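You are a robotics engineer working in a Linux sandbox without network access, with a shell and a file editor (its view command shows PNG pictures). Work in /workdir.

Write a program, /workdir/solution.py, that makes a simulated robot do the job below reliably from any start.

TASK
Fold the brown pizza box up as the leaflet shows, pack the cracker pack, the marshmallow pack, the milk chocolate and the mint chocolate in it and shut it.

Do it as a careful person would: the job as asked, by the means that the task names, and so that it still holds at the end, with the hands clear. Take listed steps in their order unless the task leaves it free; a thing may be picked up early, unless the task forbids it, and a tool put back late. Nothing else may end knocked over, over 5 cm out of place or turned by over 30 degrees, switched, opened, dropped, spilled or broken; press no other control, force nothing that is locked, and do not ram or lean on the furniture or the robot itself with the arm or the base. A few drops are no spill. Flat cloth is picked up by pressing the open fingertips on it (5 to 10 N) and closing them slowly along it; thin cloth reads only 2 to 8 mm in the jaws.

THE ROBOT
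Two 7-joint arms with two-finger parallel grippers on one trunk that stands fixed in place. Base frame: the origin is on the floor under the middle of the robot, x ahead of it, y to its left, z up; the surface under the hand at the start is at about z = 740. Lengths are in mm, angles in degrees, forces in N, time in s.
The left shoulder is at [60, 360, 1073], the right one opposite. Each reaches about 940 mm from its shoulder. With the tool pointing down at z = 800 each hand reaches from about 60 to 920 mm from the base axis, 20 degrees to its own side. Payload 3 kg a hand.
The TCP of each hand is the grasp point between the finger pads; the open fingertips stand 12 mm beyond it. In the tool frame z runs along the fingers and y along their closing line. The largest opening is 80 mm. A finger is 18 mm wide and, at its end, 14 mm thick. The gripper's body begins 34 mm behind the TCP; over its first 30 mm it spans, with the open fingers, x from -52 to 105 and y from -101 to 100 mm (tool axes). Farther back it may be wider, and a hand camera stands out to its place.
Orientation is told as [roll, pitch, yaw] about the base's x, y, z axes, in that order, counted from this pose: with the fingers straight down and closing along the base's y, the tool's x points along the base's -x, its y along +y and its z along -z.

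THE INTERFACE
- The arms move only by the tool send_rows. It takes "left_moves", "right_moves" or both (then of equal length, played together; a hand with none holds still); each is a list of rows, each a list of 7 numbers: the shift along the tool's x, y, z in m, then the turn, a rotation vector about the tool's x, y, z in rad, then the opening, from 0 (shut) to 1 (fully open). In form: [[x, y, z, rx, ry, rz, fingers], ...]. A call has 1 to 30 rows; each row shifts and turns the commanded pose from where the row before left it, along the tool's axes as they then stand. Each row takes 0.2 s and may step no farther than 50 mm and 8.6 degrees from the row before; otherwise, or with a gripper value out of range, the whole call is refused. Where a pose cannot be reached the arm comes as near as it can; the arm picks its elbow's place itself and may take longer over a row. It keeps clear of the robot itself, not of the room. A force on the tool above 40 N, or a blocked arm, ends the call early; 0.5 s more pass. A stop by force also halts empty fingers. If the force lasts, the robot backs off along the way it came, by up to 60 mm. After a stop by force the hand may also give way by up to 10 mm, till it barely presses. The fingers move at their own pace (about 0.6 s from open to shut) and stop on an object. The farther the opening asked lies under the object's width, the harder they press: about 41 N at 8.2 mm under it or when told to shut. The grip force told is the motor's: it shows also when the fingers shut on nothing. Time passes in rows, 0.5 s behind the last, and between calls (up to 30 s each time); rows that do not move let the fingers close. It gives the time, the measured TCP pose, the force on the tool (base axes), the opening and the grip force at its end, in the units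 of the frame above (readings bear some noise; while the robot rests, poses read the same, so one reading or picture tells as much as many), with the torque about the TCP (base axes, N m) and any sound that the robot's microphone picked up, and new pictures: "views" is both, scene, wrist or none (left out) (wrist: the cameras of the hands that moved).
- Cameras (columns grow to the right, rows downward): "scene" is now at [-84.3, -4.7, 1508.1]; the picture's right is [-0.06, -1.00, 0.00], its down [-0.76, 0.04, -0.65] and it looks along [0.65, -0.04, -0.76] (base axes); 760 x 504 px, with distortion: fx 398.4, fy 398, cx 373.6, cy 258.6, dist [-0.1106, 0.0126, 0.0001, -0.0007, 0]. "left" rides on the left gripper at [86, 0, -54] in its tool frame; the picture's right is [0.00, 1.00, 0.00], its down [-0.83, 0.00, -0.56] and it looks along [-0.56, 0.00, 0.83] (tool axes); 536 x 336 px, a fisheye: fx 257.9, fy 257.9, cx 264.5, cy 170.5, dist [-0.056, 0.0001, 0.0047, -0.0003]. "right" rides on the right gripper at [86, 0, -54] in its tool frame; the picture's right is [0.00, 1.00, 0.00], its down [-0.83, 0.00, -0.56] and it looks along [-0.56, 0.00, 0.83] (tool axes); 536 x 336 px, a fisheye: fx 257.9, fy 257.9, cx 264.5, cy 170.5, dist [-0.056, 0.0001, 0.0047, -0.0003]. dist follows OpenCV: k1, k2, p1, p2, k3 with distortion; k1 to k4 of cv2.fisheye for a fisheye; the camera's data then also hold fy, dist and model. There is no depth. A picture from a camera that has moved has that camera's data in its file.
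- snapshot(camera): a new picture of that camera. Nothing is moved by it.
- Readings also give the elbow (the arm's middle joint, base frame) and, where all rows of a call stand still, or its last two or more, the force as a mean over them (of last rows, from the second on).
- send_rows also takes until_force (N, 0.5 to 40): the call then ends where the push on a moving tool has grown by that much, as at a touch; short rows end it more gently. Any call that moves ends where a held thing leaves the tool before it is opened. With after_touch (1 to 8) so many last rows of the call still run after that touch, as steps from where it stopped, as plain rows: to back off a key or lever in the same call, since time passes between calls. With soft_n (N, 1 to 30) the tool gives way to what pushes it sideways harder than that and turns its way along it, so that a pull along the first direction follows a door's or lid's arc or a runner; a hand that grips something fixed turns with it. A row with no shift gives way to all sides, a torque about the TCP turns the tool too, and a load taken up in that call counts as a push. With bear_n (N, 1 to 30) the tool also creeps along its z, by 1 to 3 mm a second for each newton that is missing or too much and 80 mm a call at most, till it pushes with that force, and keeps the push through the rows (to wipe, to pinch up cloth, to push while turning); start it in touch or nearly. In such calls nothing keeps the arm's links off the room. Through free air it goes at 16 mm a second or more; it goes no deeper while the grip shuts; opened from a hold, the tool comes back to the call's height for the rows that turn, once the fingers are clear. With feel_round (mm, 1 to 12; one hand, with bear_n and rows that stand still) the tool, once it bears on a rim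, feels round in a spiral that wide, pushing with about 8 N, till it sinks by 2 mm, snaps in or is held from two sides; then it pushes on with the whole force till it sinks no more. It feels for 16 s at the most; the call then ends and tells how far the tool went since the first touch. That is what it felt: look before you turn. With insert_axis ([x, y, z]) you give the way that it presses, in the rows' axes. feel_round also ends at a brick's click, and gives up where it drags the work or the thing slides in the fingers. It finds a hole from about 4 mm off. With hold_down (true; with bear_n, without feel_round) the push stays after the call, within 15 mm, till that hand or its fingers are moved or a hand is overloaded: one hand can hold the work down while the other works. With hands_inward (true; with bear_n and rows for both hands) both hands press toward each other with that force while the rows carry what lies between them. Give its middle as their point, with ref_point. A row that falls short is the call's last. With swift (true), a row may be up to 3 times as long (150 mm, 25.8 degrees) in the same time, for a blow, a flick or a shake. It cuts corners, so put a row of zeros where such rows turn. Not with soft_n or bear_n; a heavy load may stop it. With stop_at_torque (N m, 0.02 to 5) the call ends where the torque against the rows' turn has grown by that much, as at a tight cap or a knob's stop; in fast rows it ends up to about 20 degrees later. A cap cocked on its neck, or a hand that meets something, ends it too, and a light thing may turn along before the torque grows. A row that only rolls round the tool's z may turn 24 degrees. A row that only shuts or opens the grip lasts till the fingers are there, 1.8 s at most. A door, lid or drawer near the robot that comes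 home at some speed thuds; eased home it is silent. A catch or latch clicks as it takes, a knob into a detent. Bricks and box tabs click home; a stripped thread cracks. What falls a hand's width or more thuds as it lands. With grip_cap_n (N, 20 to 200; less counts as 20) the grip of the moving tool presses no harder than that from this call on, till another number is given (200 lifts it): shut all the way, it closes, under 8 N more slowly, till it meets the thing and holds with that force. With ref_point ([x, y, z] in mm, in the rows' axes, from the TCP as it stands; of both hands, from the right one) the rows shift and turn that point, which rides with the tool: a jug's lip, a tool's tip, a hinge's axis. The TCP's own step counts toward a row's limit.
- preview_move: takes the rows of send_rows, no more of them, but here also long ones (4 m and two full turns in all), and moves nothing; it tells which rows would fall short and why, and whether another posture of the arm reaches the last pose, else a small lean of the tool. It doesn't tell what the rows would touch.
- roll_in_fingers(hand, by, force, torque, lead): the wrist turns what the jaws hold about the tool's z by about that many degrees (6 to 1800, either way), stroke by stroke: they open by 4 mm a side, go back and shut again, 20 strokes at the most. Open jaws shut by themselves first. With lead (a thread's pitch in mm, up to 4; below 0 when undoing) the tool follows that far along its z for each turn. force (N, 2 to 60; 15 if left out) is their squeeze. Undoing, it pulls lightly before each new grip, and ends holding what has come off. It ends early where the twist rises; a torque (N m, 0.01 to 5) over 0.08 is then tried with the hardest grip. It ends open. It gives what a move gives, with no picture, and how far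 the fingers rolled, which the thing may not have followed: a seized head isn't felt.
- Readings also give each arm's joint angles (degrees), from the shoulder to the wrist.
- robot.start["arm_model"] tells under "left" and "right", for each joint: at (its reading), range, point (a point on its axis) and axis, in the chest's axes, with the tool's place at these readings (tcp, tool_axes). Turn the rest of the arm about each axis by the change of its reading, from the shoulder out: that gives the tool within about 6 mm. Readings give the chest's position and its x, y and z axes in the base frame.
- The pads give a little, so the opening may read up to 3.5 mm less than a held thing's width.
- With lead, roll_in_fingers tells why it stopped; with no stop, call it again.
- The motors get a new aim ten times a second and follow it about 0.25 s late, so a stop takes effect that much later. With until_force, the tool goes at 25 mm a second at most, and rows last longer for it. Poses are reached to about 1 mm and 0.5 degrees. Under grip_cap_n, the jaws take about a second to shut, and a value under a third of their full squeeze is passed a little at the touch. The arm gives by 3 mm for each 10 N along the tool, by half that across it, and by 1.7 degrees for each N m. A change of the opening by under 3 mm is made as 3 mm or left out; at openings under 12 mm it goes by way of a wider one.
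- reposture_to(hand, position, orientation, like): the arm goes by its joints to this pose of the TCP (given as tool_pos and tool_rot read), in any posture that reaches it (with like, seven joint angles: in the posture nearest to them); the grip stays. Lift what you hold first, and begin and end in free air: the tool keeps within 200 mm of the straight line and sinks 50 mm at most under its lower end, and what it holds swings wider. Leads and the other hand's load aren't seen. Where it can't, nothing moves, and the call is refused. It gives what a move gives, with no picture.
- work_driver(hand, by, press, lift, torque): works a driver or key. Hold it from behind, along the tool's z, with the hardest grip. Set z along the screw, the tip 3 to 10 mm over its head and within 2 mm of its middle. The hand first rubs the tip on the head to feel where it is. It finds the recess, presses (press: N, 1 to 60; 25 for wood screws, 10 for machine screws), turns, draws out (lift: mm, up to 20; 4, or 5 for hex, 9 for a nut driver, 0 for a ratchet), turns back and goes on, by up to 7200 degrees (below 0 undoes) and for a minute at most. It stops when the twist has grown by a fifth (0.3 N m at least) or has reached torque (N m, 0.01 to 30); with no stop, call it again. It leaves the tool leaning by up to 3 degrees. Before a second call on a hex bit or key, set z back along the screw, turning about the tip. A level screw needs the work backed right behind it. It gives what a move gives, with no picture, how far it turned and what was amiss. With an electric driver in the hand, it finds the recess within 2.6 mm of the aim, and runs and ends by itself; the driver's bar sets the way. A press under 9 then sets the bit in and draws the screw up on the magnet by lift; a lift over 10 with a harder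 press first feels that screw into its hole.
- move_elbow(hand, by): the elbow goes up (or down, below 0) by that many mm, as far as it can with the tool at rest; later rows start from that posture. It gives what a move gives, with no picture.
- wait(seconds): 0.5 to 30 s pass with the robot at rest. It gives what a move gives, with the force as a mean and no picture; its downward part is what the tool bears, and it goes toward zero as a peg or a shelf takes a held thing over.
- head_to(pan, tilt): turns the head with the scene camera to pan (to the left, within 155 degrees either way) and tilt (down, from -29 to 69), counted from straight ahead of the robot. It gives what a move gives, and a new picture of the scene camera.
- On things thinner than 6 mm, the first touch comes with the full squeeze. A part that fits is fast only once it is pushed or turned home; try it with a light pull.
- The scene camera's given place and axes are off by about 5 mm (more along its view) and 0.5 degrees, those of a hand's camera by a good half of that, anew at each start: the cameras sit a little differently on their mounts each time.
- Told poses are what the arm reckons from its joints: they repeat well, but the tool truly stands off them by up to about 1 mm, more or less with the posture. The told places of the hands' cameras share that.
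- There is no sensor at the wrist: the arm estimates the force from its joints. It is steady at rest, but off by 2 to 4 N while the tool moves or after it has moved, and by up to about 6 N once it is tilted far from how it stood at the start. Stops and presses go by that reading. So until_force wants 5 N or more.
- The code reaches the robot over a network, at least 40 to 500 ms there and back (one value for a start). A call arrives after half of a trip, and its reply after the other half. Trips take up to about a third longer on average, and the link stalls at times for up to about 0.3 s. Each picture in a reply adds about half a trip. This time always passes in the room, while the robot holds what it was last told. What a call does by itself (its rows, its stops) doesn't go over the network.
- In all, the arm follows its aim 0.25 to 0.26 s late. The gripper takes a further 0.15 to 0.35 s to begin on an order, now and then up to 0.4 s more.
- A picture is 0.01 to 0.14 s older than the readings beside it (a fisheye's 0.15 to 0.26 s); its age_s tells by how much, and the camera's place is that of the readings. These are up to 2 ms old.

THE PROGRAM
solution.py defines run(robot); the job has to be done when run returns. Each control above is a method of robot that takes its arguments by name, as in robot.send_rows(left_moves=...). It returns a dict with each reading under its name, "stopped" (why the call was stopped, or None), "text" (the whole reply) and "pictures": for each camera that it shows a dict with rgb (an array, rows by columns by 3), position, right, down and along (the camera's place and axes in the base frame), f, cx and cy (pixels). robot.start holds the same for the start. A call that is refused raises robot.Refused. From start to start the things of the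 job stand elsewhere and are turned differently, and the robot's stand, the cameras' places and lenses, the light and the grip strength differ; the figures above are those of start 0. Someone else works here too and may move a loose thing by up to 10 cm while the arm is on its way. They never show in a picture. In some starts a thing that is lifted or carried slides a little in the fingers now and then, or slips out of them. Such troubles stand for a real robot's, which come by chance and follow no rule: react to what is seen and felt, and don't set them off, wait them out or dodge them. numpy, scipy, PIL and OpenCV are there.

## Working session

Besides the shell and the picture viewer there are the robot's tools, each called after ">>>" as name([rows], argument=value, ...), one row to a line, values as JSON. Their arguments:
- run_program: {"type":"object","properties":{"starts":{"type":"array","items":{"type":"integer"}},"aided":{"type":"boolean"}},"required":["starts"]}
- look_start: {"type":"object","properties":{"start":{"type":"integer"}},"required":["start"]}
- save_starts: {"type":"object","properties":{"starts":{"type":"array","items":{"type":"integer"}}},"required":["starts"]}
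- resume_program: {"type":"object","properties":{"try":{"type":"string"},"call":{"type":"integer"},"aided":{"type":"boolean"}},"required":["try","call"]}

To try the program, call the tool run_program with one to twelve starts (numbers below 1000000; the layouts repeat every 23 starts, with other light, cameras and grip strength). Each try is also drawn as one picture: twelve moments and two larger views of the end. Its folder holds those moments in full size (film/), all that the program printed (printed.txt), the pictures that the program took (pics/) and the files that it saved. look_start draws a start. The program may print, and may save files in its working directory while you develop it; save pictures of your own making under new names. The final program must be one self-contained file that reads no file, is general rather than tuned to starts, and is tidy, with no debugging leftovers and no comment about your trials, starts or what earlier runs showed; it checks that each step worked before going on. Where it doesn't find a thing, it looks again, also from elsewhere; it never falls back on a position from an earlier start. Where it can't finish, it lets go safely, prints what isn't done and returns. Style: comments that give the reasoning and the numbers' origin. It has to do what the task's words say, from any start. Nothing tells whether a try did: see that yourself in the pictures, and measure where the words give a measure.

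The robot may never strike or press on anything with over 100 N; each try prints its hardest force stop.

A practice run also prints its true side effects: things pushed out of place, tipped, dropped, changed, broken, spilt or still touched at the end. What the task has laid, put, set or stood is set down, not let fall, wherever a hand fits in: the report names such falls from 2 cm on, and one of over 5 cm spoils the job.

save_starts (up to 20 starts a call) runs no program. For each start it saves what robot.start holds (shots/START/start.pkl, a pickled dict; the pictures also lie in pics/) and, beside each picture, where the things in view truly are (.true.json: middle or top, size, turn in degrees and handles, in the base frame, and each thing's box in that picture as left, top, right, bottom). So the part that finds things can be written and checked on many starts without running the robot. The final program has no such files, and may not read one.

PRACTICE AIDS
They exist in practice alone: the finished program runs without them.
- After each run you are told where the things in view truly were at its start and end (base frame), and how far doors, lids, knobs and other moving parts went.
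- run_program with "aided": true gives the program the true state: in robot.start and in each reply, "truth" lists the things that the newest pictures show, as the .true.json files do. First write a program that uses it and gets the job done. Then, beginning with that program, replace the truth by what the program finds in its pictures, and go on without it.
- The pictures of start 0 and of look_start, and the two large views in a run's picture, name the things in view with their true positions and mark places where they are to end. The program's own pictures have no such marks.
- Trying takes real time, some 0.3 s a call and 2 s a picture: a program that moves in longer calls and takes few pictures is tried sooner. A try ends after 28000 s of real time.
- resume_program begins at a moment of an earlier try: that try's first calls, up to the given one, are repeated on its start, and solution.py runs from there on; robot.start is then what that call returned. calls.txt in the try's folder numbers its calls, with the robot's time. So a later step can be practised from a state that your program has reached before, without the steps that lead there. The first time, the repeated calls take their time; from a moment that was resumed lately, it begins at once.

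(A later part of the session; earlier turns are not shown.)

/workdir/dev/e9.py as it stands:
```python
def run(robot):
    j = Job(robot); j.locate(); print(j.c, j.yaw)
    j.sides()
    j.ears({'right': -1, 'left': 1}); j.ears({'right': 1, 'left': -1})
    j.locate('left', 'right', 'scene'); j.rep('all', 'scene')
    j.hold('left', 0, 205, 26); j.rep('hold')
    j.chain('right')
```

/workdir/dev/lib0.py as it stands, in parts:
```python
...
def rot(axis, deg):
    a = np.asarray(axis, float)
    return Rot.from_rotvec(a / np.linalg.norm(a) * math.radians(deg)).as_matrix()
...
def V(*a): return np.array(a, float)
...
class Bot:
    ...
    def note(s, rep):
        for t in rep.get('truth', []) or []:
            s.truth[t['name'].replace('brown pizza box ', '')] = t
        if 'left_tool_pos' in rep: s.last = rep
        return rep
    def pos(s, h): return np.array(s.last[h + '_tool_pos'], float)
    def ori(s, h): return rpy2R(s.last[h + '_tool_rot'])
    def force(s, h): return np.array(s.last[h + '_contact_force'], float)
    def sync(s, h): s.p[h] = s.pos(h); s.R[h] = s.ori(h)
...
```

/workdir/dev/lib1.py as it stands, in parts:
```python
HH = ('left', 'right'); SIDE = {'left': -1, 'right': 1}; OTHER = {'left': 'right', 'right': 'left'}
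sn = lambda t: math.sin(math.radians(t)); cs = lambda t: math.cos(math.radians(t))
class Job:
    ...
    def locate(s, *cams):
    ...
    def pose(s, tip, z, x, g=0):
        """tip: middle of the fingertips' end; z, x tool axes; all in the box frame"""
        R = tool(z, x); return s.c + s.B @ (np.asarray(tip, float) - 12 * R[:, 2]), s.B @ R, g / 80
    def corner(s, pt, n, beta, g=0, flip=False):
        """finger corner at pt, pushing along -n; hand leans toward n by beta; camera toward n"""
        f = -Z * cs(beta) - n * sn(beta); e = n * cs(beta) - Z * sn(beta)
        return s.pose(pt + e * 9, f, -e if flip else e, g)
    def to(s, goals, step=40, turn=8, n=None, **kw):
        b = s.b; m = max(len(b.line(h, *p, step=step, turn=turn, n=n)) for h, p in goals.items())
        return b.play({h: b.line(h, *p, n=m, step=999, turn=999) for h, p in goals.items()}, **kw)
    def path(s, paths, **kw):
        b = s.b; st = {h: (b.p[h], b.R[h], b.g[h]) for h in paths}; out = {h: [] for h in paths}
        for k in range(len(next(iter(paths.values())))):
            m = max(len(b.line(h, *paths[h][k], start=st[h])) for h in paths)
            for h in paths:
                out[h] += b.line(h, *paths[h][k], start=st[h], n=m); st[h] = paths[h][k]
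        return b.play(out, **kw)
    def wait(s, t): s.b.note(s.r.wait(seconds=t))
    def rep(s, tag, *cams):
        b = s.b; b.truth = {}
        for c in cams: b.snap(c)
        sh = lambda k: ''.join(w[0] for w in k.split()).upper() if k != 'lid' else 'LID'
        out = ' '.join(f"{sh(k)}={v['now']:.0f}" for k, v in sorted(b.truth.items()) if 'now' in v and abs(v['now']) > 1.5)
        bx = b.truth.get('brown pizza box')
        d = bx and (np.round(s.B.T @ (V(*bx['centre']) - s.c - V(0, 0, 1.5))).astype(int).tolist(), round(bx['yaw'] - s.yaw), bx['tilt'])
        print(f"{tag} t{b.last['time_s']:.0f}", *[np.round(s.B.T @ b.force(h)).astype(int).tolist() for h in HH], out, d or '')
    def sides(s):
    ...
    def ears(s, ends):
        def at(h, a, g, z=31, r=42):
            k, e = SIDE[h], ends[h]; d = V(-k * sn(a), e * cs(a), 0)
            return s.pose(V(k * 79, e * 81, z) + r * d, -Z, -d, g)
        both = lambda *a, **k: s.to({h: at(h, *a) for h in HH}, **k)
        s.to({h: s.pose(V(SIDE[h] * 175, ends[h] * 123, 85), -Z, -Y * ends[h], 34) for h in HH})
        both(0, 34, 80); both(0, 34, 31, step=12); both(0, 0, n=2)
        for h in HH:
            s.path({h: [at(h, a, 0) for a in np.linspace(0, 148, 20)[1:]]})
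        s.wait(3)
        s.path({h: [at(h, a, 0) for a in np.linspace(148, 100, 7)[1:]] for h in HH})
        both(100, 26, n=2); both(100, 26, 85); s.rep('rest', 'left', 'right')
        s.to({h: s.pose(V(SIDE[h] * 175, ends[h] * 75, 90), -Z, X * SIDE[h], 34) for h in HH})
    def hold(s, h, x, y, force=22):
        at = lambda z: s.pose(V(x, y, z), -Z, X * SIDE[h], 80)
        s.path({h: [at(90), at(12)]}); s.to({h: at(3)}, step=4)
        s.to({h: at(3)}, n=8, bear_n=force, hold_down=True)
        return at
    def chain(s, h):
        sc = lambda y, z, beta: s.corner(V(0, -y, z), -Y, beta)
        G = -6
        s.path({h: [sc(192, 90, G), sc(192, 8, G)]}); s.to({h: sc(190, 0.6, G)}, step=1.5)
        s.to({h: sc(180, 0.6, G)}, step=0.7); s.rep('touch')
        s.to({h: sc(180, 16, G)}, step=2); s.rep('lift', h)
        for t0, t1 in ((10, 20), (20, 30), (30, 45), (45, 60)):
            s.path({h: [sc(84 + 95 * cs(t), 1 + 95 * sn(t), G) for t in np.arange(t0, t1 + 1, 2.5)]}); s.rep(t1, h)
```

>>> run_program(starts=[17], aided=true)

```text
start 17: the program ran to its end; ended at 118 s after 62 calls; force stops 0; side effects: smores lid is still touched; picture: runs/018_start17/film.png
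truly, at the start (base frame, mm): brown pizza box middle [447.0, -141.0, 741.0], turned -92.0 degrees; cracker pack middle [753.0, 64.0, 751.0], turned 23.0 degrees; brown pizza box inside top [449.0, -141.0, 743.0], turned -92.0 degrees; marshmallow pack middle [484.0, 157.0, 752.0], turned -56.0 degrees; milk chocolate middle [607.0, 43.0, 748.0], turned -151.0 degrees; mint chocolate middle [442.0, 52.0, 748.0], turned -12.0 degrees; brown pizza box right side middle [443.0, -244.0, 741.0], turned to 0.0 degrees (shut 90.0, open 0.0); brown pizza box right back ear middle [550.0, -248.0, 741.0], turned to 0.0 degrees (shut 90.0, open 0.0); brown pizza box back wall middle [555.0, -145.0, 741.0], turned to -0.0 degrees (shut 90.0, open 0.0); brown pizza box right front ear middle [333.0, -239.0, 741.0], turned to -0.0 degrees (shut 90.0, open 0.0); brown pizza box front wall middle [339.0, -136.0, 741.0], turned to -0.0 degrees (shut 90.0, open 0.0); brown pizza box right lid wing middle [657.0, -243.0, 741.0], turned to 0.0 degrees (shut 90.0, open 0.0); brown pizza box wall top middle [311.0, -135.0, 741.0], turned to -0.0 degrees (shut 90.0, open 0.0); brown pizza box left side middle [451.0, -38.0, 741.0], turned to 0.0 degrees (shut 90.0, open 0.0); brown pizza box lid middle [658.0, -150.0, 741.0], turned to 0.0 degrees (shut 90.0, open 0.0); brown pizza box inner wall middle [285.0, -134.0, 741.0], turned to -0.0 degrees (shut 90.0, open 0.0)
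truly, at the end (base frame, mm): brown pizza box middle [449.0, -141.0, 742.0], turned -92.0 degrees; cracker pack middle [753.0, 64.0, 751.0], turned 23.0 degrees; marshmallow pack middle [484.0, 157.0, 752.0], turned -56.0 degrees; milk chocolate middle [607.0, 43.0, 748.0], turned -151.0 degrees; mint chocolate middle [442.0, 52.0, 748.0], turned -12.0 degrees; brown pizza box lid middle [660.0, -150.0, 741.0], turned to 0.1 degrees (shut 90.0, open 0.0); brown pizza box left lid wing middle [667.0, -57.0, 741.0], turned to 0.2 degrees (shut 90.0, open 0.0); brown pizza box right lid wing middle [659.0, -243.0, 741.0], turned to 0.1 degrees (shut 90.0, open 0.0); brown pizza box wall top middle [313.0, -135.0, 741.0], turned to -1.6 degrees (shut 90.0, open 0.0); brown pizza box back wall middle [557.0, -145.0, 741.0], turned to 0.1 degrees (shut 90.0, open 0.0); brown pizza box inner wall middle [286.0, -134.0, 739.0], turned to -1.3 degrees (shut 90.0, open 0.0); brown pizza box front wall middle [340.0, -136.0, 742.0], turned to -1.1 degrees (shut 90.0, open 0.0); brown pizza box right front ear middle [355.0, -193.0, 770.0], turned to 67.9 degrees (shut 90.0, open 0.0); brown pizza box left front ear middle [369.0, -83.0, 771.0], turned to 86.8 degrees (shut 90.0, open 0.0); brown pizza box lid flap middle [758.0, -154.0, 741.0], turned to 0.1 degrees (shut 90.0, open 0.0); brown pizza box right back ear middle [530.0, -201.0, 770.0], turned to 84.1 degrees (shut 90.0, open 0.0)
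truly, parts that move: brown pizza box right side turns from 90 (shut) to 0 (open) degrees: 0 at the start, 0 to 139.2 on the way, 80.4 at the end; brown pizza box right back ear turns from 90 (shut) to 0 (open) degrees: 0 at the start, -6.7 to 147.8 on the way, 84.1 at the end; brown pizza box back wall turns from 90 (shut) to 0 (open) degrees: -0 at the start, -1 to 1.5 on the way, 0.1 at the end; brown pizza box right front ear turns from 90 (shut) to 0 (open) degrees: -0 at the start, -6.7 to 100 on the way, 67.9 at the end; brown pizza box front wall turns from 90 (shut) to 0 (open) degrees: -0 at the start, -1.3 to 9.1 on the way, -1.1 at the end; brown pizza box right lid wing turns from 90 (shut) to 0 (open) degrees: 0 at the start, 0 to 0.1 on the way, 0.1 at the end; brown pizza box wall top turns from 90 (shut) to 0 (open) degrees: -0 at the start, -1.6 to 9.9 on the way, -1.6 at the end; brown pizza box left side turns from 90 (shut) to 0 (open) degrees: 0 at the start, 0 to 138.8 on the way, 80.4 at the end
[ 446.3 -140.6  740. ] -92.3421510088095
sides t32 [-6, 0, 7] [5, -2, 3] LBE=-6 LFE=-6 LS=139 RBE=-7 RFE=-7 RS=139 ([0, 1, 0], 0, 0)
rest t35 [-2, 0, 1] [1, 1, 0] LS=81 RS=81 ([0, 1, 0], 0, 0)
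   SHORT 4 ['right hand out of reach, approached as far as the arm can: row 12 (row 12: joint 4, 7 at its end (1 is at the shoulder); short by 5.0 mm and 2.0 degrees)']
   SHORT 41 ['right hand out of reach, approached as far as the arm can: row 12 (row 12: the arm would meet the other arm; short by 3.0 mm and 4.0 degrees)']
rest t64 [-1, 1, 0] [1, 0, -1] LBE=88 LS=80 RFE=68 RS=79 ([-1, 1, 0], -1, 0)
rest t90 [-1, -1, 1] [1, 0, -1] LBE=88 LFE=87 LS=80 RBE=84 RFE=68 RS=80 ([-1, 0, 0], 0, 0)
all t92 [0, 0, -1] [0, -1, -1] LBE=88 LFE=87 LS=80 RBE=84 RFE=68 RS=80 ([0, 1, 0], 0, 0)
hold t98 [-5, -7, 26] [0, -1, -1]  
touch t108 [-4, -4, 25] [2, -9, 1]  
lift t110 [-3, -3, 25] [1, -6, 0] FW=3 LFE=87 RFE=68 WT=2 ([1, 3, 2], 0, 2)
20 t112 [-4, -1, 25] [1, -7, 1] FW=9 IW=9 LFE=87 RFE=68 WT=10 ([1, 4, 0], 0, 0)
30 t113 [-3, -2, 25] [0, 0, 0] LFE=87 RFE=68 WT=-2 ([1, 4, 0], 0, 0)
45 t116 [-3, -2, 25] [0, -1, -1] LFE=87 RFE=68 WT=-2 ([1, 4, 0], 0, 0)
60 t118 [-3, -1, 24] [1, 0, -1] LFE=87 RFE=68 WT=-2 ([1, 4, 0], 0, 0)
```

```bash
cd /workdir
python3 - <<'EOF'
s=open('dev/lib1.py').read()
s=s.replace("s.to({h: s.pose(V(SIDE[h] * 175, ends[h] * 123, 85), -Z, -Y * ends[h], 34) for h in HH})","s.to({h: s.pose(V(SIDE[h] * 125, ends[h] * 40, 85), -Z, X * SIDE[h], 34) for h in HH})")
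s=s.replace("s.pose(V(SIDE[h] * 175, ends[h] * 75, 90)","s.pose(V(SIDE[h] * 125, ends[h] * 75, 90)")
i=s.index('    def chain')
s=s[:i]+'''    def chain(s, h):
        sc = lambda y, z, beta=0: s.corner(V(0, y, z), -Y, beta)
        s.path({h: [sc(-194, 90), sc(-194, 20)]}); s.to({h: sc(-194, -10)}, step=8)
        s.to({h: sc(-180, -10)}, step=2); s.rep('touch')
        s.to({h: sc(-177, 18)}, step=3); s.rep('lift', h)
        arc = lambda t: sc(-84 - 98 * cs(t) + 5, -5 + 99 * sn(t))
        for t0, t1 in ((18, 30), (33, 60), (63, 90)):
            s.path({h: [arc(t) for t in np.arange(t0, t1 + 1, 3)]}); s.rep(t1, h, 'scene')
        roll = lambda t: sc(-82 + 40 * sn(t), 50 + 40 * cs(t))
        for t0, t1 in ((10, 30), (35, 60), (65, 90)):
            s.path({h: [roll(t) for t in np.arange(t0, t1 + 1, 5)]}); s.rep(t1, h, 'scene')
        s.to({h: sc(-42, 42)}, step=2); s.rep('down', h, 'scene')
        s.wait(3)
        s.path({h: [sc(-42, 50), roll(60), roll(30), sc(-100, 100), sc(-150, 130)]}); s.rep('rest', h, 'scene')
'''
open('dev/lib1.py','w').write(s)
EOF
cat dev/lib0.py dev/lib1.py dev/e9.py > solution.py
```

```text
(no output)
```

>>> run_program(starts=[17], aided=true)

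```text
start 17: the program ran to its end; ended at 123 s after 79 calls; force stops 0; side effects: smores lid is still touched; picture: runs/019_start17/film.png
truly, at the start (base frame, mm): brown pizza box middle [447.0, -141.0, 741.0], turned -92.0 degrees; cracker pack middle [753.0, 64.0, 751.0], turned 23.0 degrees; brown pizza box inside top [449.0, -141.0, 743.0], turned -92.0 degrees; marshmallow pack middle [484.0, 157.0, 752.0], turned -56.0 degrees; milk chocolate middle [607.0, 43.0, 748.0], turned -151.0 degrees; mint chocolate middle [442.0, 52.0, 748.0], turned -12.0 degrees; brown pizza box right side middle [443.0, -244.0, 741.0], turned to 0.0 degrees (shut 90.0, open 0.0); brown pizza box right back ear middle [550.0, -248.0, 741.0], turned to 0.0 degrees (shut 90.0, open 0.0); brown pizza box back wall middle [555.0, -145.0, 741.0], turned to -0.0 degrees (shut 90.0, open 0.0); brown pizza box right front ear middle [333.0, -239.0, 741.0], turned to -0.0 degrees (shut 90.0, open 0.0); brown pizza box front wall middle [339.0, -136.0, 741.0], turned to -0.0 degrees (shut 90.0, open 0.0); brown pizza box right lid wing middle [657.0, -243.0, 741.0], turned to 0.0 degrees (shut 90.0, open 0.0); brown pizza box wall top middle [311.0, -135.0, 741.0], turned to -0.0 degrees (shut 90.0, open 0.0); brown pizza box left side middle [451.0, -38.0, 741.0], turned to 0.0 degrees (shut 90.0, open 0.0); brown pizza box lid middle [658.0, -150.0, 741.0], turned to 0.0 degrees (shut 90.0, open 0.0); brown pizza box inner wall middle [285.0, -134.0, 741.0], turned to -0.0 degrees (shut 90.0, open 0.0)
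truly, at the end (base frame, mm): brown pizza box middle [461.0, -134.0, 742.0], turned -94.0 degrees; cracker pack middle [753.0, 64.0, 751.0], turned 23.0 degrees; brown pizza box inside top [462.0, -134.0, 743.0], turned -94.0 degrees; marshmallow pack middle [484.0, 157.0, 752.0], turned -56.0 degrees; milk chocolate middle [607.0, 43.0, 748.0], turned -151.0 degrees; mint chocolate middle [442.0, 52.0, 748.0], turned -12.0 degrees; brown pizza box lid middle [672.0, -147.0, 741.0], turned to 0.1 degrees (shut 90.0, open 0.0); brown pizza box inner wall middle [356.0, -127.0, 817.0], turned to 1.0 degrees (shut 90.0, open 0.0); brown pizza box left lid wing middle [680.0, -54.0, 742.0], turned to 0.3 degrees (shut 90.0, open 0.0); brown pizza box right lid wing middle [669.0, -240.0, 742.0], turned to 0.2 degrees (shut 90.0, open 0.0); brown pizza box back wall middle [569.0, -141.0, 741.0], turned to -0.1 degrees (shut 90.0, open 0.0); brown pizza box lid flap middle [770.0, -153.0, 741.0], turned to 0.1 degrees (shut 90.0, open 0.0); brown pizza box wall top middle [362.0, -128.0, 791.0], turned to 1.5 degrees (shut 90.0, open 0.0); brown pizza box right back ear middle [562.0, -229.0, 764.0], turned to 8.3 degrees (shut 90.0, open 0.0); brown pizza box front wall middle [370.0, -128.0, 765.0], turned to 73.7 degrees (shut 90.0, open 0.0); brown pizza box left back ear middle [547.0, -70.0, 776.0], turned to 87.1 degrees (shut 90.0, open 0.0)
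truly, parts that move: brown pizza box right side turns from 90 (shut) to 0 (open) degrees: 0 at the start, 0 to 139.9 on the way, 81.6 at the end; brown pizza box right back ear turns from 90 (shut) to 0 (open) degrees: 0 at the start, -7.9 to 20.2 on the way, 8.3 at the end; brown pizza box back wall turns from 90 (shut) to 0 (open) degrees: -0 at the start, -1 to 6.8 on the way, -0.1 at the end; brown pizza box right front ear turns from 90 (shut) to 0 (open) degrees: -0 at the start, -7.6 to 161.9 on the way, 149.2 at the end; brown pizza box front wall turns from 90 (shut) to 0 (open) degrees: -0 at the start, -0 to 129.7 on the way, 73.7 at the end; brown pizza box right lid wing turns from 90 (shut) to 0 (open) degrees: 0 at the start, 0 to 0.2 on the way, 0.2 at the end; brown pizza box wall top turns from 90 (shut) to 0 (open) degrees: -0 at the start, -0.1 to 12.8 on the way, 1.5 at the end; brown pizza box left side turns from 90 (shut) to 0 (open) degrees: 0 at the start, 0 to 138.2 on the way, 75.5 at the end
[ 446.3 -140.6  740. ] -92.3421510088095
sides t32 [-6, 0, 6] [5, -1, 3] LBE=-5 LFE=-5 LS=138 RBE=-8 RFE=-8 RS=140 ([1, 1, 0], 0, 0)
rest t35 [-2, 0, 1] [1, 0, 0] LS=80 RS=82 ([1, 1, 0], 0, 0)
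rest t60 [-2, -1, 1] [0, -1, -1] LBE=87 LS=80 RFE=85 RS=81 ([1, -1, 0], -1, 0)
   SHORT 22 ['left hand out of reach, approached as far as the arm can: row 16 (row 16: the arm would meet the other arm; short by 4.0 mm and 6.0 degrees)']
   SHORT 76 ['right hand out of reach, approached as far as the arm can: row 3 (row 3: the arm would meet the other arm; short by 2.0 mm and 3.0 degrees)']
   SHORT 54 ['right hand out of reach, approached as far as the arm can: row 1 (row 1: the arm would meet the other arm; short by 5.0 mm and 8.0 degrees)']
   SHORT 54 ['right hand out of reach, approached as far as the arm can: row 1 (row 1: the arm would meet the other arm; short by 5.0 mm and 7.0 degrees)']
   STOP row 2 (left hand): the arm was blocked (hand on something outside); the commanded pose is now the measured one
rest t82 [-2, 0, 0] [1, 0, -1] LFE=98 LS=81 RBE=10 RFE=84 RS=84 ([-1, 4, 0], 1, 0)
all t85 [-1, 1, 0] [1, -1, -1] LFE=69 LS=76 RBE=8 RFE=84 RS=82 ([0, 1, 0], -1, 0)
hold t93 [-6, -6, 26] [1, -1, -1]  
touch t100 [-4, -3, 24] [1, -8, 0]  
lift t103 [-4, -1, 25] [0, -5, 0] FW=7 IW=4 LFE=69 RFE=84 WT=5 ([2, 4, 2], -1, 2)
30 t104 [-4, -2, 25] [0, -4, -1] FW=19 IW=11 LFE=69 RFE=84 WT=12 ([2, 4, 0], -1, 1)
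60 t107 [-3, -2, 24] [2, -4, 0] FW=51 IW=10 LFE=74 RFE=84 WT=11 ([2, 4, 0], -1, 1)
90 t110 [-3, -1, 24] [0, -3, 1] BW=3 FW=79 LFE=86 LID=7 RFE=87 WT=3 ([2, 5, 20], -1, 10)
30 t112 [-3, -1, 24] [1, -7, 3] BW=4 FW=97 LFE=112 LID=5 RFE=128 WT=4 ([2, 5, 18], -1, 9)
60 t114 [-2, 0, 26] [1, -14, 5] BW=7 FW=111 LFE=156 RFE=149 WT=12 ([2, 5, 10], -1, 7)
90 t116 [-1, 5, 26] [1, -15, 4] FW=122 LFE=161 RFE=162 WT=12 ([2, 6, 2], -1, 1)
down t117 [-1, 5, 26] [2, -10, 11] FW=127 LFE=158 RFE=158 WT=12 ([2, 6, 0], -1, 0)
rest t123 [-2, 3, 27] [1, -1, 0] FW=74 LBE=87 RBE=8 ([2, 6, 0], -1, 0)
```

```bash
cd /workdir; python3 dev/mont.py last 'film/*' 3 0.8 3:12
```

```text
12 files
```

View /tmp/a.png

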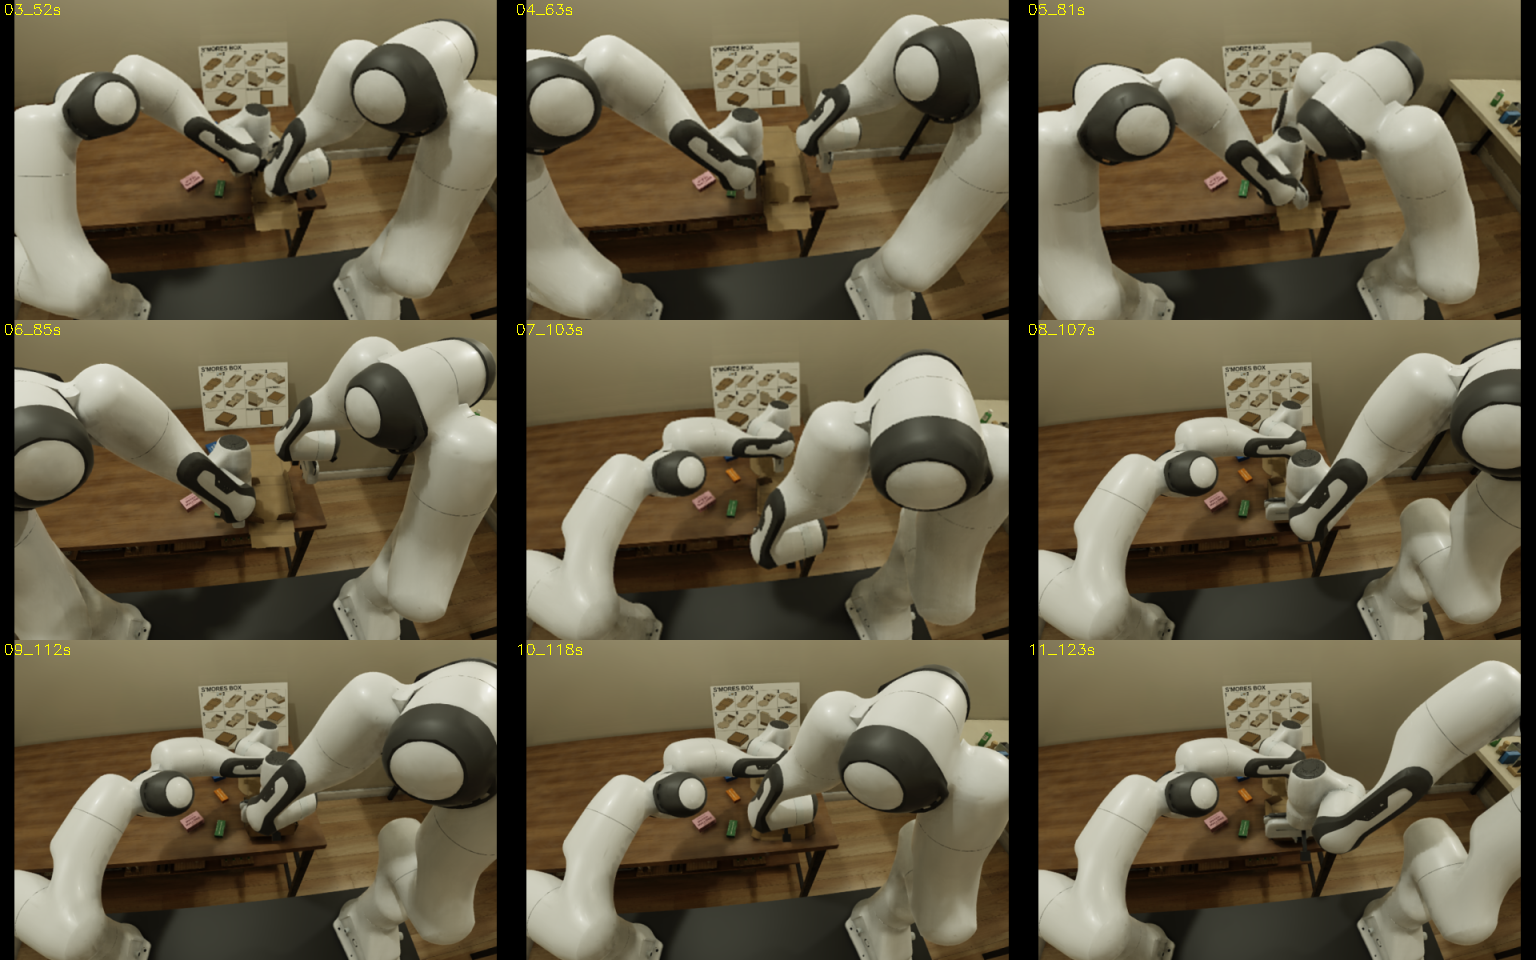

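```bash
cd /workdir
python3 - <<'EOF'
s=open('dev/lib0.py').read()
s=s.replace("""        if 'left_tool_pos' in rep: s.last = rep
""","""        if 'left_tool_pos' in rep:
            s.last = rep
            with open('joints.txt', 'a') as f: print(round(rep['time_s']), *[np.round(rep[h + k]).astype(int).tolist() for h in ('left', 'right') for k in ('_tool_pos', '_joint angles')], file=f)
""")
open('dev/lib0.py','w').write(s)
s=open('dev/lib1.py').read()
i=s.index('    def chain')
s=s[:i]+'''    def drag(s, h, c, yaw):
        at = lambda z: s.pose(V(0, 0, z), -Z, -Y, 80)
        s.path({h: [at(100), at(12)]}); s.to({h: at(3)}, step=4); s.to({h: at(3)}, n=4, bear_n=10)
        s.c = V(*c, 740); s.yaw = yaw; s.B = rot(Z, yaw)
        s.to({h: at(3)}, step=8, turn=3, bear_n=10); s.rep('drag'); s.b.sync(h)
        s.to({h: at(100)})
    def chain(s, h):
        sc = lambda y, z, beta=0: s.corner(V(0, y, z), -Y, beta)
        s.path({h: [sc(-194, 90), sc(-194, 20)]}); s.to({h: sc(-194, -8)}, step=8)
        s.to({h: sc(-180, -8)}, step=2)
        s.to({h: sc(-177, 18)}, step=3)
        arc = lambda t, d=5: sc(-84 - 98 * cs(t) + d, -5 + 99 * sn(t), -np.clip((t - 55) * 0.55, 0, 25))
        s.path({h: [arc(t) for t in np.arange(18, 61, 3)]}); s.rep(60, h)
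        s.path({h: [arc(t, 7) for t in np.arange(63, 100, 3)]}); s.wait(3); s.rep(99, h)
        s.path({h: [arc(t, -2) for t in np.arange(95, 44, -6)] + [sc(-170, 110)]}); s.rep('rest', h, 'scene')
    def crease(s, h):
        def at(phi, psi, g=0, r=33):
            d = V(0, -cs(psi), sn(psi))
            return s.pose(V(0, -84 - 47.5 * cs(phi), 1.5 + 47.5 * sn(phi)) + r * d, -d, X * SIDE[h], g)
        s.path({h: [at(55, 58, 60, 80)]}); s.to({h: at(55, 58, 60)}, step=12); s.to({h: at(55, 58, 0)}, n=2); s.rep(f"grip {s.b.last[h + '_opening']}", h)
        for a, b in (((55, 58), (55, 100)), ((55, 100), (40, 128))):
            s.path({h: [at(*p) for p in np.linspace(a, b, 12)[1:]]}); s.rep(b, h, 'scene')
        s.wait(3)
        s.path({h: [at(*p) for p in np.linspace((40, 128), (48, 102), 6)[1:]]})
        s.to({h: at(48, 102, 30)}, n=2); s.to({h: at(48, 102, 30, 80)}); s.rep('rest', h, 'scene')
    def roll(s, h):
        # y, z of the leading (back) corner of the inner finger
        at = lambda y, z, g=50: s.pose(V(0, y - 14 - g / 2, z), -Z, X * SIDE[h], g)
        def on(phi, psi, r=42): return at(-84 - 47.5 * cs(phi) - r * cs(psi) - 1.5 * sn(psi) + 8 * max(0, psi - 140) / 40, 1.5 + 47.5 * sn(phi) + r * sn(psi) - 1.5 * cs(psi))
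        s.path({h: [at(-135, 125), at(-135, 78)]})
        for a, b in (((48, 100), (76, 140)), ((76, 140), (90, 180))):
            s.path({h: [on(*p) for p in np.linspace(a, b, 12)]}); s.rep(b, h, 'scene')
        for z in (40, 30, 22):
            s.to({h: at(-38, z)}, step=2); s.rep(z, h)
        fin = lambda g: s.pose(V(0, -89 + g / 2, 20), -Z, X * SIDE[h], g)
        for g in (28, 18): s.to({h: fin(g)}, n=6); s.rep(g, h)
        r = s.to({h: s.pose(V(0, -80.5, 20), -Z, X * SIDE[h], 6)}, n=8); s.rep(f"pinch {s.b.last[h + '_opening']}", h); print([l for l in r['text'].split('\\n') if 'sound' in l or 'click' in l])
        s.to({h: s.pose(V(0, -80.5, 20), -Z, X * SIDE[h], 40)}, n=2); s.rep('open', h)
        s.to({h: s.pose(V(0, -80.5, 100), -Z, X * SIDE[h], 40)}); s.rep('rest', h, 'scene')
'''
open('dev/lib1.py','w').write(s)
EOF
cat > dev/e9.py <<'EOF'
def run(robot):
    j = Job(robot); j.locate(); print(j.c, j.yaw)
    j.drag('right', (492, -103), -90); j.to({'right': j.pose(V(200, 0, 120), -Z, X, 0)})
    j.locate('right', 'scene'); print(j.c, j.yaw)
    j.sides()
    j.ears({'right': 1, 'left': -1}); j.ears({'right': -1, 'left': 1})
    j.locate('left', 'right', 'scene'); j.rep('all', 'scene')
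    j.hold('right', 0, 205, 22); j.rep('hold')
    j.chain('left'); j.crease('left'); j.roll('left')
EOF
cat dev/lib0.py dev/lib1.py dev/e9.py > solution.py
```

```text
(no output)
```

>>> run_program(starts=[17], aided=true)

```text
start 17: the program ran to its end; ended at 173 s after 110 calls; force stops 1, the hardest at 40 N; side effects: smores lid is still touched; picture: runs/020_start17/film.png
truly, at the start (base frame, mm): brown pizza box middle [447.0, -141.0, 741.0], turned -92.0 degrees; cracker pack middle [753.0, 64.0, 751.0], turned 23.0 degrees; brown pizza box inside top [449.0, -141.0, 743.0], turned -92.0 degrees; marshmallow pack middle [484.0, 157.0, 752.0], turned -56.0 degrees; milk chocolate middle [607.0, 43.0, 748.0], turned -151.0 degrees; mint chocolate middle [442.0, 52.0, 748.0], turned -12.0 degrees; brown pizza box right side middle [443.0, -244.0, 741.0], turned to 0.0 degrees (shut 90.0, open 0.0); brown pizza box right back ear middle [550.0, -248.0, 741.0], turned to 0.0 degrees (shut 90.0, open 0.0); brown pizza box back wall middle [555.0, -145.0, 741.0], turned to -0.0 degrees (shut 90.0, open 0.0); brown pizza box right front ear middle [333.0, -239.0, 741.0], turned to -0.0 degrees (shut 90.0, open 0.0); brown pizza box front wall middle [339.0, -136.0, 741.0], turned to -0.0 degrees (shut 90.0, open 0.0); brown pizza box right lid wing middle [657.0, -243.0, 741.0], turned to 0.0 degrees (shut 90.0, open 0.0); brown pizza box wall top middle [311.0, -135.0, 741.0], turned to -0.0 degrees (shut 90.0, open 0.0); brown pizza box left side middle [451.0, -38.0, 741.0], turned to 0.0 degrees (shut 90.0, open 0.0); brown pizza box lid middle [658.0, -150.0, 741.0], turned to 0.0 degrees (shut 90.0, open 0.0); brown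 pizza box inner wall middle [285.0, -134.0, 741.0], turned to -0.0 degrees (shut 90.0, open 0.0)
truly, at the end (base frame, mm): brown pizza box middle [456.0, -131.0, 749.0], turned -94.0 degrees; cracker pack middle [753.0, 64.0, 751.0], turned 23.0 degrees; brown pizza box inside top [458.0, -131.0, 750.0], turned -94.0 degrees; marshmallow pack middle [484.0, 157.0, 752.0], turned -56.0 degrees; milk chocolate middle [607.0, 43.0, 748.0], turned -151.0 degrees; mint chocolate middle [442.0, 52.0, 748.0], turned -12.0 degrees; brown pizza box lid middle [667.0, -146.0, 741.0], turned to 0.1 degrees (shut 90.0, open 0.0); brown pizza box right front ear middle [372.0, -179.0, 785.0], turned to 84.0 degrees (shut 90.0, open 0.0); brown pizza box left lid wing middle [676.0, -54.0, 742.0], turned to 0.6 degrees (shut 90.0, open 0.0); brown pizza box left front ear middle [369.0, -66.0, 786.0], turned to 61.0 degrees (shut 90.0, open 0.0); brown pizza box right lid wing middle [663.0, -239.0, 742.0], turned to 0.5 degrees (shut 90.0, open 0.0); brown pizza box back wall middle [564.0, -139.0, 741.0], turned to 5.1 degrees (shut 90.0, open 0.0); brown pizza box front wall middle [349.0, -123.0, 758.0], turned to -2.3 degrees (shut 90.0, open 0.0); brown pizza box wall top middle [323.0, -121.0, 756.0], turned to -53.6 degrees (shut 90.0, open 0.0); brown pizza box lid flap middle [765.0, -153.0, 741.0], turned to 0.1 degrees (shut 90.0, open 0.0); brown pizza box right back ear middle [538.0, -194.0, 769.0], turned to 82.9 degrees (shut 90.0, open 0.0)
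truly, parts that move: brown pizza box right side turns from 90 (shut) to 0 (open) degrees: 0 at the start, 0 to 139.4 on the way, 80.5 at the end; brown pizza box right back ear turns from 90 (shut) to 0 (open) degrees: 0 at the start, -6.8 to 147.5 on the way, 82.9 at the end; brown pizza box back wall turns from 90 (shut) to 0 (open) degrees: -0 at the start, -1 to 39.5 on the way, 5.1 at the end; brown pizza box right front ear turns from 90 (shut) to 0 (open) degrees: -0 at the start, -6.7 to 147.9 on the way, 84 at the end; brown pizza box front wall turns from 90 (shut) to 0 (open) degrees: -0 at the start, -12.5 to 0.2 on the way, -2.3 at the end; brown pizza box right lid wing turns from 90 (shut) to 0 (open) degrees: 0 at the start, 0 to 0.6 on the way, 0.5 at the end; brown pizza box wall top turns from 90 (shut) to 0 (open) degrees: -0 at the start, -91.4 to -0 on the way, -53.6 at the end; brown pizza box left side turns from 90 (shut) to 0 (open) degrees: 0 at the start, 0 to 138.8 on the way, 81.1 at the end
rm; short by 19.0 mm and 0.0 degrees)']
rest t70 [-2, 1, -1] [0, 0, -1] LFE=88 LS=80 RBE=84 RS=80 ([-2, 0, 0], 0, 0)
rest t96 [-1, 0, -1] [1, 1, -1] LBE=87 LFE=87 LS=81 RBE=84 RFE=84 RS=80 ([-3, 1, 0], 0, 0)
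all t98 [0, 0, -1] [0, -1, 0] LBE=87 LFE=87 LS=81 RFE=84 RS=80 ([-1, 1, 0], 0, 0)
hold t104 [-2, 0, 0] [4, -9, 23]  
   SHORT 312 ['left hand out of reach, approached as far as the arm can: row 1 (row 1: the arm would meet the other arm; short by 25.0 mm and 7.0 degrees)']
60 t123 [-1, -4, 1] [2, 1, 22] BW=12 FW=-12 IW=-14 LFE=60 LID=21 RBE=83 WT=-58 ([0, 22, 64], 0, 33)
   SHORT 40 ['left hand out of reach, approached as far as the arm can: row 7 (row 7: the arm would meet the other arm; short by 4.0 mm and 1.0 degrees)']
99 t129 [-1, -7, 4] [1, 1, 21] BW=39 FW=-12 IW=-6 LFE=61 LID=4 RFE=84 WT=-91 ([-1, 28, 60], 0, 43)
   SHORT 76 ['left hand out of reach, approached as far as the arm can: row 1 (row 1: the arm would meet the other arm; short by 12.0 mm and 5.0 degrees)']
rest t130 [-1, -6, 4] [1, 1, 21] BW=40 FW=-12 IW=-6 LFE=61 LID=4 RBE=83 RFE=84 WT=-91 ([-1, 28, 60], 0, 43)
grip 0.0 t136 [-2, 0, 1] [1, 0, 23] BW=7 FW=-2 LFE=61 RFE=84 WT=-54 ([-7, 9, 10], -2, 7)
(55, 100) t140 [-3, -2, 0] [1, 0, 23] BW=7 FW=-2 LFE=61 RFE=84 WT=-54 ([-7, 9, 10], -2, 7)
   SHORT 17 []
(40, 128) t143 [-1, 0, 1] [1, 0, 23] BW=7 FW=-2 LFE=61 RFE=84 WT=-54 ([-7, 9, 10], -2, 7)
   SHORT 7 ['left hand out of reach, approached as far as the arm can: row 1 (row 1: the arm would meet the other arm; short by 4.0 mm and 7.0 degrees)']
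rest t150 [-1, 0, -1] [1, 0, 22] BW=7 FW=-2 LFE=61 RBE=83 RFE=84 WT=-54 ([-7, 9, 10], -2, 8)
(76, 140) t155 [0, -1, 0] [1, 0, 23] BW=7 FW=-2 LFE=61 RFE=84 WT=-54 ([-7, 9, 10], -2, 8)
(90, 180) t158 [-2, -2, 1] [1, -1, 23] BW=7 FW=-2 LFE=61 RFE=84 WT=-54 ([-7, 9, 10], -2, 8)
40 t160 [-2, -1, 1] [1, -1, 23] BW=7 FW=-2 LFE=61 RFE=84 WT=-54 ([-7, 9, 10], -2, 8)
30 t162 [-2, 0, 0] [1, 0, 23] BW=7 FW=-2 LFE=61 RFE=84 WT=-54 ([-7, 9, 10], -2, 8)
22 t163 [-1, -1, 2] [1, 0, 23] BW=5 FW=-2 LFE=61 RFE=84 WT=-54 ([-7, 8, 8], -2, 6)
28 t165 [-1, -1, 2] [1, 0, 23] BW=5 FW=-2 LFE=61 RFE=84 WT=-54 ([-7, 8, 8], -2, 5)
18 t168 [0, 0, 1] [1, 0, 23] BW=5 FW=-2 LFE=61 RFE=84 WT=-54 ([-7, 8, 8], -2, 5)
pinch 5.9 t170 [0, -1, 1] [1, -1, 23] BW=5 FW=-2 LFE=61 RFE=84 WT=-54 ([-7, 8, 8], -2, 5)
[]
open t172 [-1, -1, 1] [1, -1, 23] BW=5 FW=-2 LFE=61 RFE=84 WT=-54 ([-7, 8, 8], -2, 5)
rest t173 [1, -1, 0] [1, -1, 24] BW=5 FW=-2 LFE=61 RBE=83 RFE=84 WT=-54 ([-7, 8, 8], -2, 5)
```

```bash
cd /workdir; head -8 runs/020*/printed.txt | cut -c1-250; uniq -f1 runs/020*/joints.txt | head -62 | tr -d ','; python3 dev/mont.py last 'film/*' 3 0.7 1:7
```

```text
[ 446.3 -140.6  740. ] -92.3421510088095
   STOP row 3 (right hand): F passed its limit at 40 N (); the commanded pose is now the measured one
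drag t6 [-2, 1, 1] [0, 0, 1]  
[ 448.1 -139.5  740. ] -92.3875039510007
sides t42 [-6, 2, 5] [4, -1, 4] LBE=-6 LFE=-6 LS=139 RBE=-7 RFE=-7 RS=139 ([0, 1, 0], 0, 0)
rest t46 [-1, 0, 0] [0, 0, -1] LS=81 RS=81 ([0, 1, 0], 0, 0)
   SHORT 46 ['left hand out of reach, approached as far as the arm can: row 1 (row 1: the arm would meet the other arm; short by 19.0 mm and 0.0 degrees)']
rest t70 [-2, 1, -1] [0, 0, -1] LFE=88 LS=80 RBE=84 RS=80 ([-2, 0, 0], 0, 0)
0 [604 198 1070] [12 4 5 114 0 62 17] [470 -248 1045] [9 -20 6 144 2 56 13]
2 [604 198 1070] [12 4 5 114 0 62 17] [446 -141 765] [20 23 7 145 -14 12 43]
4 [604 198 1070] [12 4 5 114 0 62 17] [447 -141 755] [20 25 6 145 -15 11 43]
6 [604 198 1070] [12 4 5 114 0 62 17] [449 -138 755] [20 25 7 144 -15 11 43]
7 [604 198 1070] [12 4 5 114 0 62 17] [492 -103 852] [16 15 14 137 -7 29 36]
10 [604 198 1070] [12 4 5 114 0 62 17] [492 -302 872] [-10 3 17 150 -2 27 -81]
13 [479 -3 814] [24 28 17 122 -22 36 -34] [468 -279 814] [-2 12 12 151 -24 21 -55]
14 [479 -3 761] [26 36 14 120 -26 31 -32] [468 -279 762] [3 22 5 148 -34 14 -47]
16 [479 -4 754] [26 36 14 120 -26 30 -31] [467 -277 754] [4 23 4 147 -35 13 -46]
18 [479 -6 754] [27 37 14 119 -26 31 -31] [468 -275 754] [4 23 4 147 -35 14 -46]
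20 [478 -6 759] [26 36 14 120 -26 32 -31] [468 -275 760] [3 22 5 147 -34 14 -46]
21 [479 -6 759] [27 36 14 119 -26 32 -31] [468 -274 761] [4 22 5 147 -34 15 -46]
26 [479 -32 797] [27 33 17 117 -23 37 -32] [470 -250 796] [2 16 11 148 -27 20 -49]
28 [478 -8 770] [22 34 17 123 -22 26 -35] [468 -274 770] [-5 21 12 150 -24 11 -58]
29 [479 3 772] [21 33 17 124 -22 25 -36] [467 -283 773] [-7 20 12 150 -23 11 -60]
30 [479 -3 762] [22 35 17 123 -23 25 -35] [467 -279 762] [-4 22 10 150 -25 10 -58]
36 [476 -75 776] [11 42 30 122 -16 10 -44] [471 -205 776] [-34 31 43 150 -8 4 -76]
42 [476 -76 775] [11 42 30 122 -16 10 -44] [471 -205 776] [-34 31 42 150 -8 3 -76]
45 [477 -29 783] [23 34 18 121 -22 28 -35] [469 -253 783] [-5 19 15 150 -20 13 -58]
46 [479 -7 841] [18 25 22 126 -17 32 -39] [468 -273 842] [-14 6 24 153 -7 21 -71]
47 [414 -13 837] [21 20 24 134 -17 28 -34] [483 -265 837] [-13 10 23 150 -10 22 -68]
50 [329 -56 832] [13 23 40 137 -31 29 -103] [568 -223 833] [8 20 7 132 -5 28 21]
52 [328 -56 783] [20 30 32 134 -40 25 -96] [568 -223 784] [9 28 5 131 -7 22 22]
53 [328 -56 783] [19 30 33 134 -40 25 -97] [568 -223 784] [9 28 6 131 -6 22 22]
57 [406 -82 784] [46 31 6 124 -7 25 23] [568 -223 784] [9 28 6 131 -6 22 22]
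62 [405 -82 784] [46 31 6 124 -7 26 22] [492 -198 784] [-25 29 38 140 -47 24 -91]
65 [405 -82 784] [46 31 6 124 -7 26 22] [492 -198 784] [-25 29 38 140 -48 24 -91]
68 [377 -99 783] [39 32 15 124 -18 27 -14] [520 -180 783] [-17 30 33 135 -40 25 -48]
69 [377 -99 784] [39 32 15 124 -18 27 -14] [520 -180 783] [-17 30 33 134 -40 25 -48]
70 [376 -99 791] [39 31 15 124 -18 27 -14] [520 -180 811] [-25 28 42 136 -41 29 -48]
72 [379 -11 842] [26 16 22 139 -13 27 -34] [518 -268 842] [-40 19 47 142 -29 28 -56]
73 [493 -15 836] [22 27 18 122 -14 34 -41] [403 -263 837] [-52 0 68 164 2 16 -74]
76 [574 -65 832] [40 38 -1 100 1 42 37] [322 -214 833] [-12 -8 50 172 27 14 -167]
78 [574 -65 783] [40 44 -1 98 1 38 37] [322 -214 784] [-5 11 20 167 -52 5 -111]
80 [574 -65 783] [40 44 0 98 1 38 37] [323 -214 783] [-5 11 20 167 -52 4 -111]
84 [495 -85 784] [18 43 28 108 -32 36 -85] [323 -213 784] [-5 11 20 167 -52 4 -111]
88 [496 -84 784] [18 43 28 108 -32 37 -84] [400 -195 784] [20 14 4 158 -6 8 0]
92 [496 -84 784] [18 43 28 108 -32 37 -84] [400 -195 784] [21 14 4 158 -6 8 0]
94 [524 -104 783] [27 45 19 100 -21 39 -44] [373 -174 783] [14 13 11 160 -21 8 -32]
96 [523 -104 783] [27 45 19 100 -21 39 -44] [373 -175 784] [14 13 11 160 -21 7 -32]
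96 [523 -104 836] [26 39 21 102 -19 43 -45] [373 -175 837] [6 1 24 163 -1 17 -46]
98 [528 -17 842] [19 30 20 116 -16 37 -43] [369 -262 842] [3 -6 17 170 7 16 -75]
101 [528 -17 842] [19 30 20 116 -16 37 -43] [654 -146 765] [10 42 10 106 -12 33 -60]
102 [528 -17 842] [19 30 20 116 -16 37 -43] [654 -146 756] [10 43 10 106 -12 32 -60]
104 [528 -17 842] [19 30 20 116 -16 37 -43] [654 -146 755] [10 44 10 106 -12 32 -60]
112 [316 -102 767] [54 30 6 130 -9 20 43] [654 -146 755] [10 44 10 106 -12 32 -60]
115 [246 -129 742] [68 34 1 129 -3 17 70] [654 -146 755] [10 44 10 106 -12 32 -60]
117 [257 -130 742] [66 34 1 128 -3 18 68] [656 -146 755] [10 44 10 106 -12 32 -60]
120 [258 -130 767] [66 30 2 129 -3 21 68] [656 -146 755] [10 44 10 105 -12 32 -60]
123 [310 -133 831] [58 24 4 126 2 32 59] [659 -146 755] [10 44 10 105 -12 32 -60]
125 [343 -134 845] [50 26 8 117 10 44 48] [658 -146 755] [10 44 10 105 -12 32 -60]
129 [343 -134 845] [50 27 8 117 10 44 48] [659 -146 755] [10 44 10 105 -12 32 -60]
133 [290 -130 858] [69 18 -1 131 -63 32 31] [659 -145 755] [10 44 10 105 -12 32 -60]
134 [315 -132 818] [70 25 -5 128 -67 28 35] [659 -145 755] [10 44 10 105 -12 32 -60]
136 [315 -131 818] [70 25 -5 128 -67 28 35] [659 -145 755] [10 44 10 105 -12 32 -60]
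140 [348 -133 824] [32 32 27 118 -8 40 -30] [659 -145 755] [10 44 10 105 -12 32 -60]
143 [348 -134 823] [30 33 28 117 -7 42 -32] [659 -145 755] [10 44 10 105 -12 32 -60]
149 [342 -133 821] [31 32 28 118 -7 41 -32] [659 -145 755] [10 44 10 105 -12 32 -60]
150 [352 -133 867] [29 28 30 117 -4 46 -33] [659 -145 755] [10 44 10 105 -12 32 -60]
151 [274 -130 830] [41 24 24 130 -20 30 -12] [659 -145 755] [10 44 10 105 -12 32 -60]
155 [345 -133 828] [36 28 22 122 -20 32 -19] [659 -145 755] [10 44 10 105 -12 32 -60]
158 [375 -134 802] [36 33 20 118 -21 32 -21] [659 -145 755] [10 44 10 105 -12 32 -60]
12 files
```

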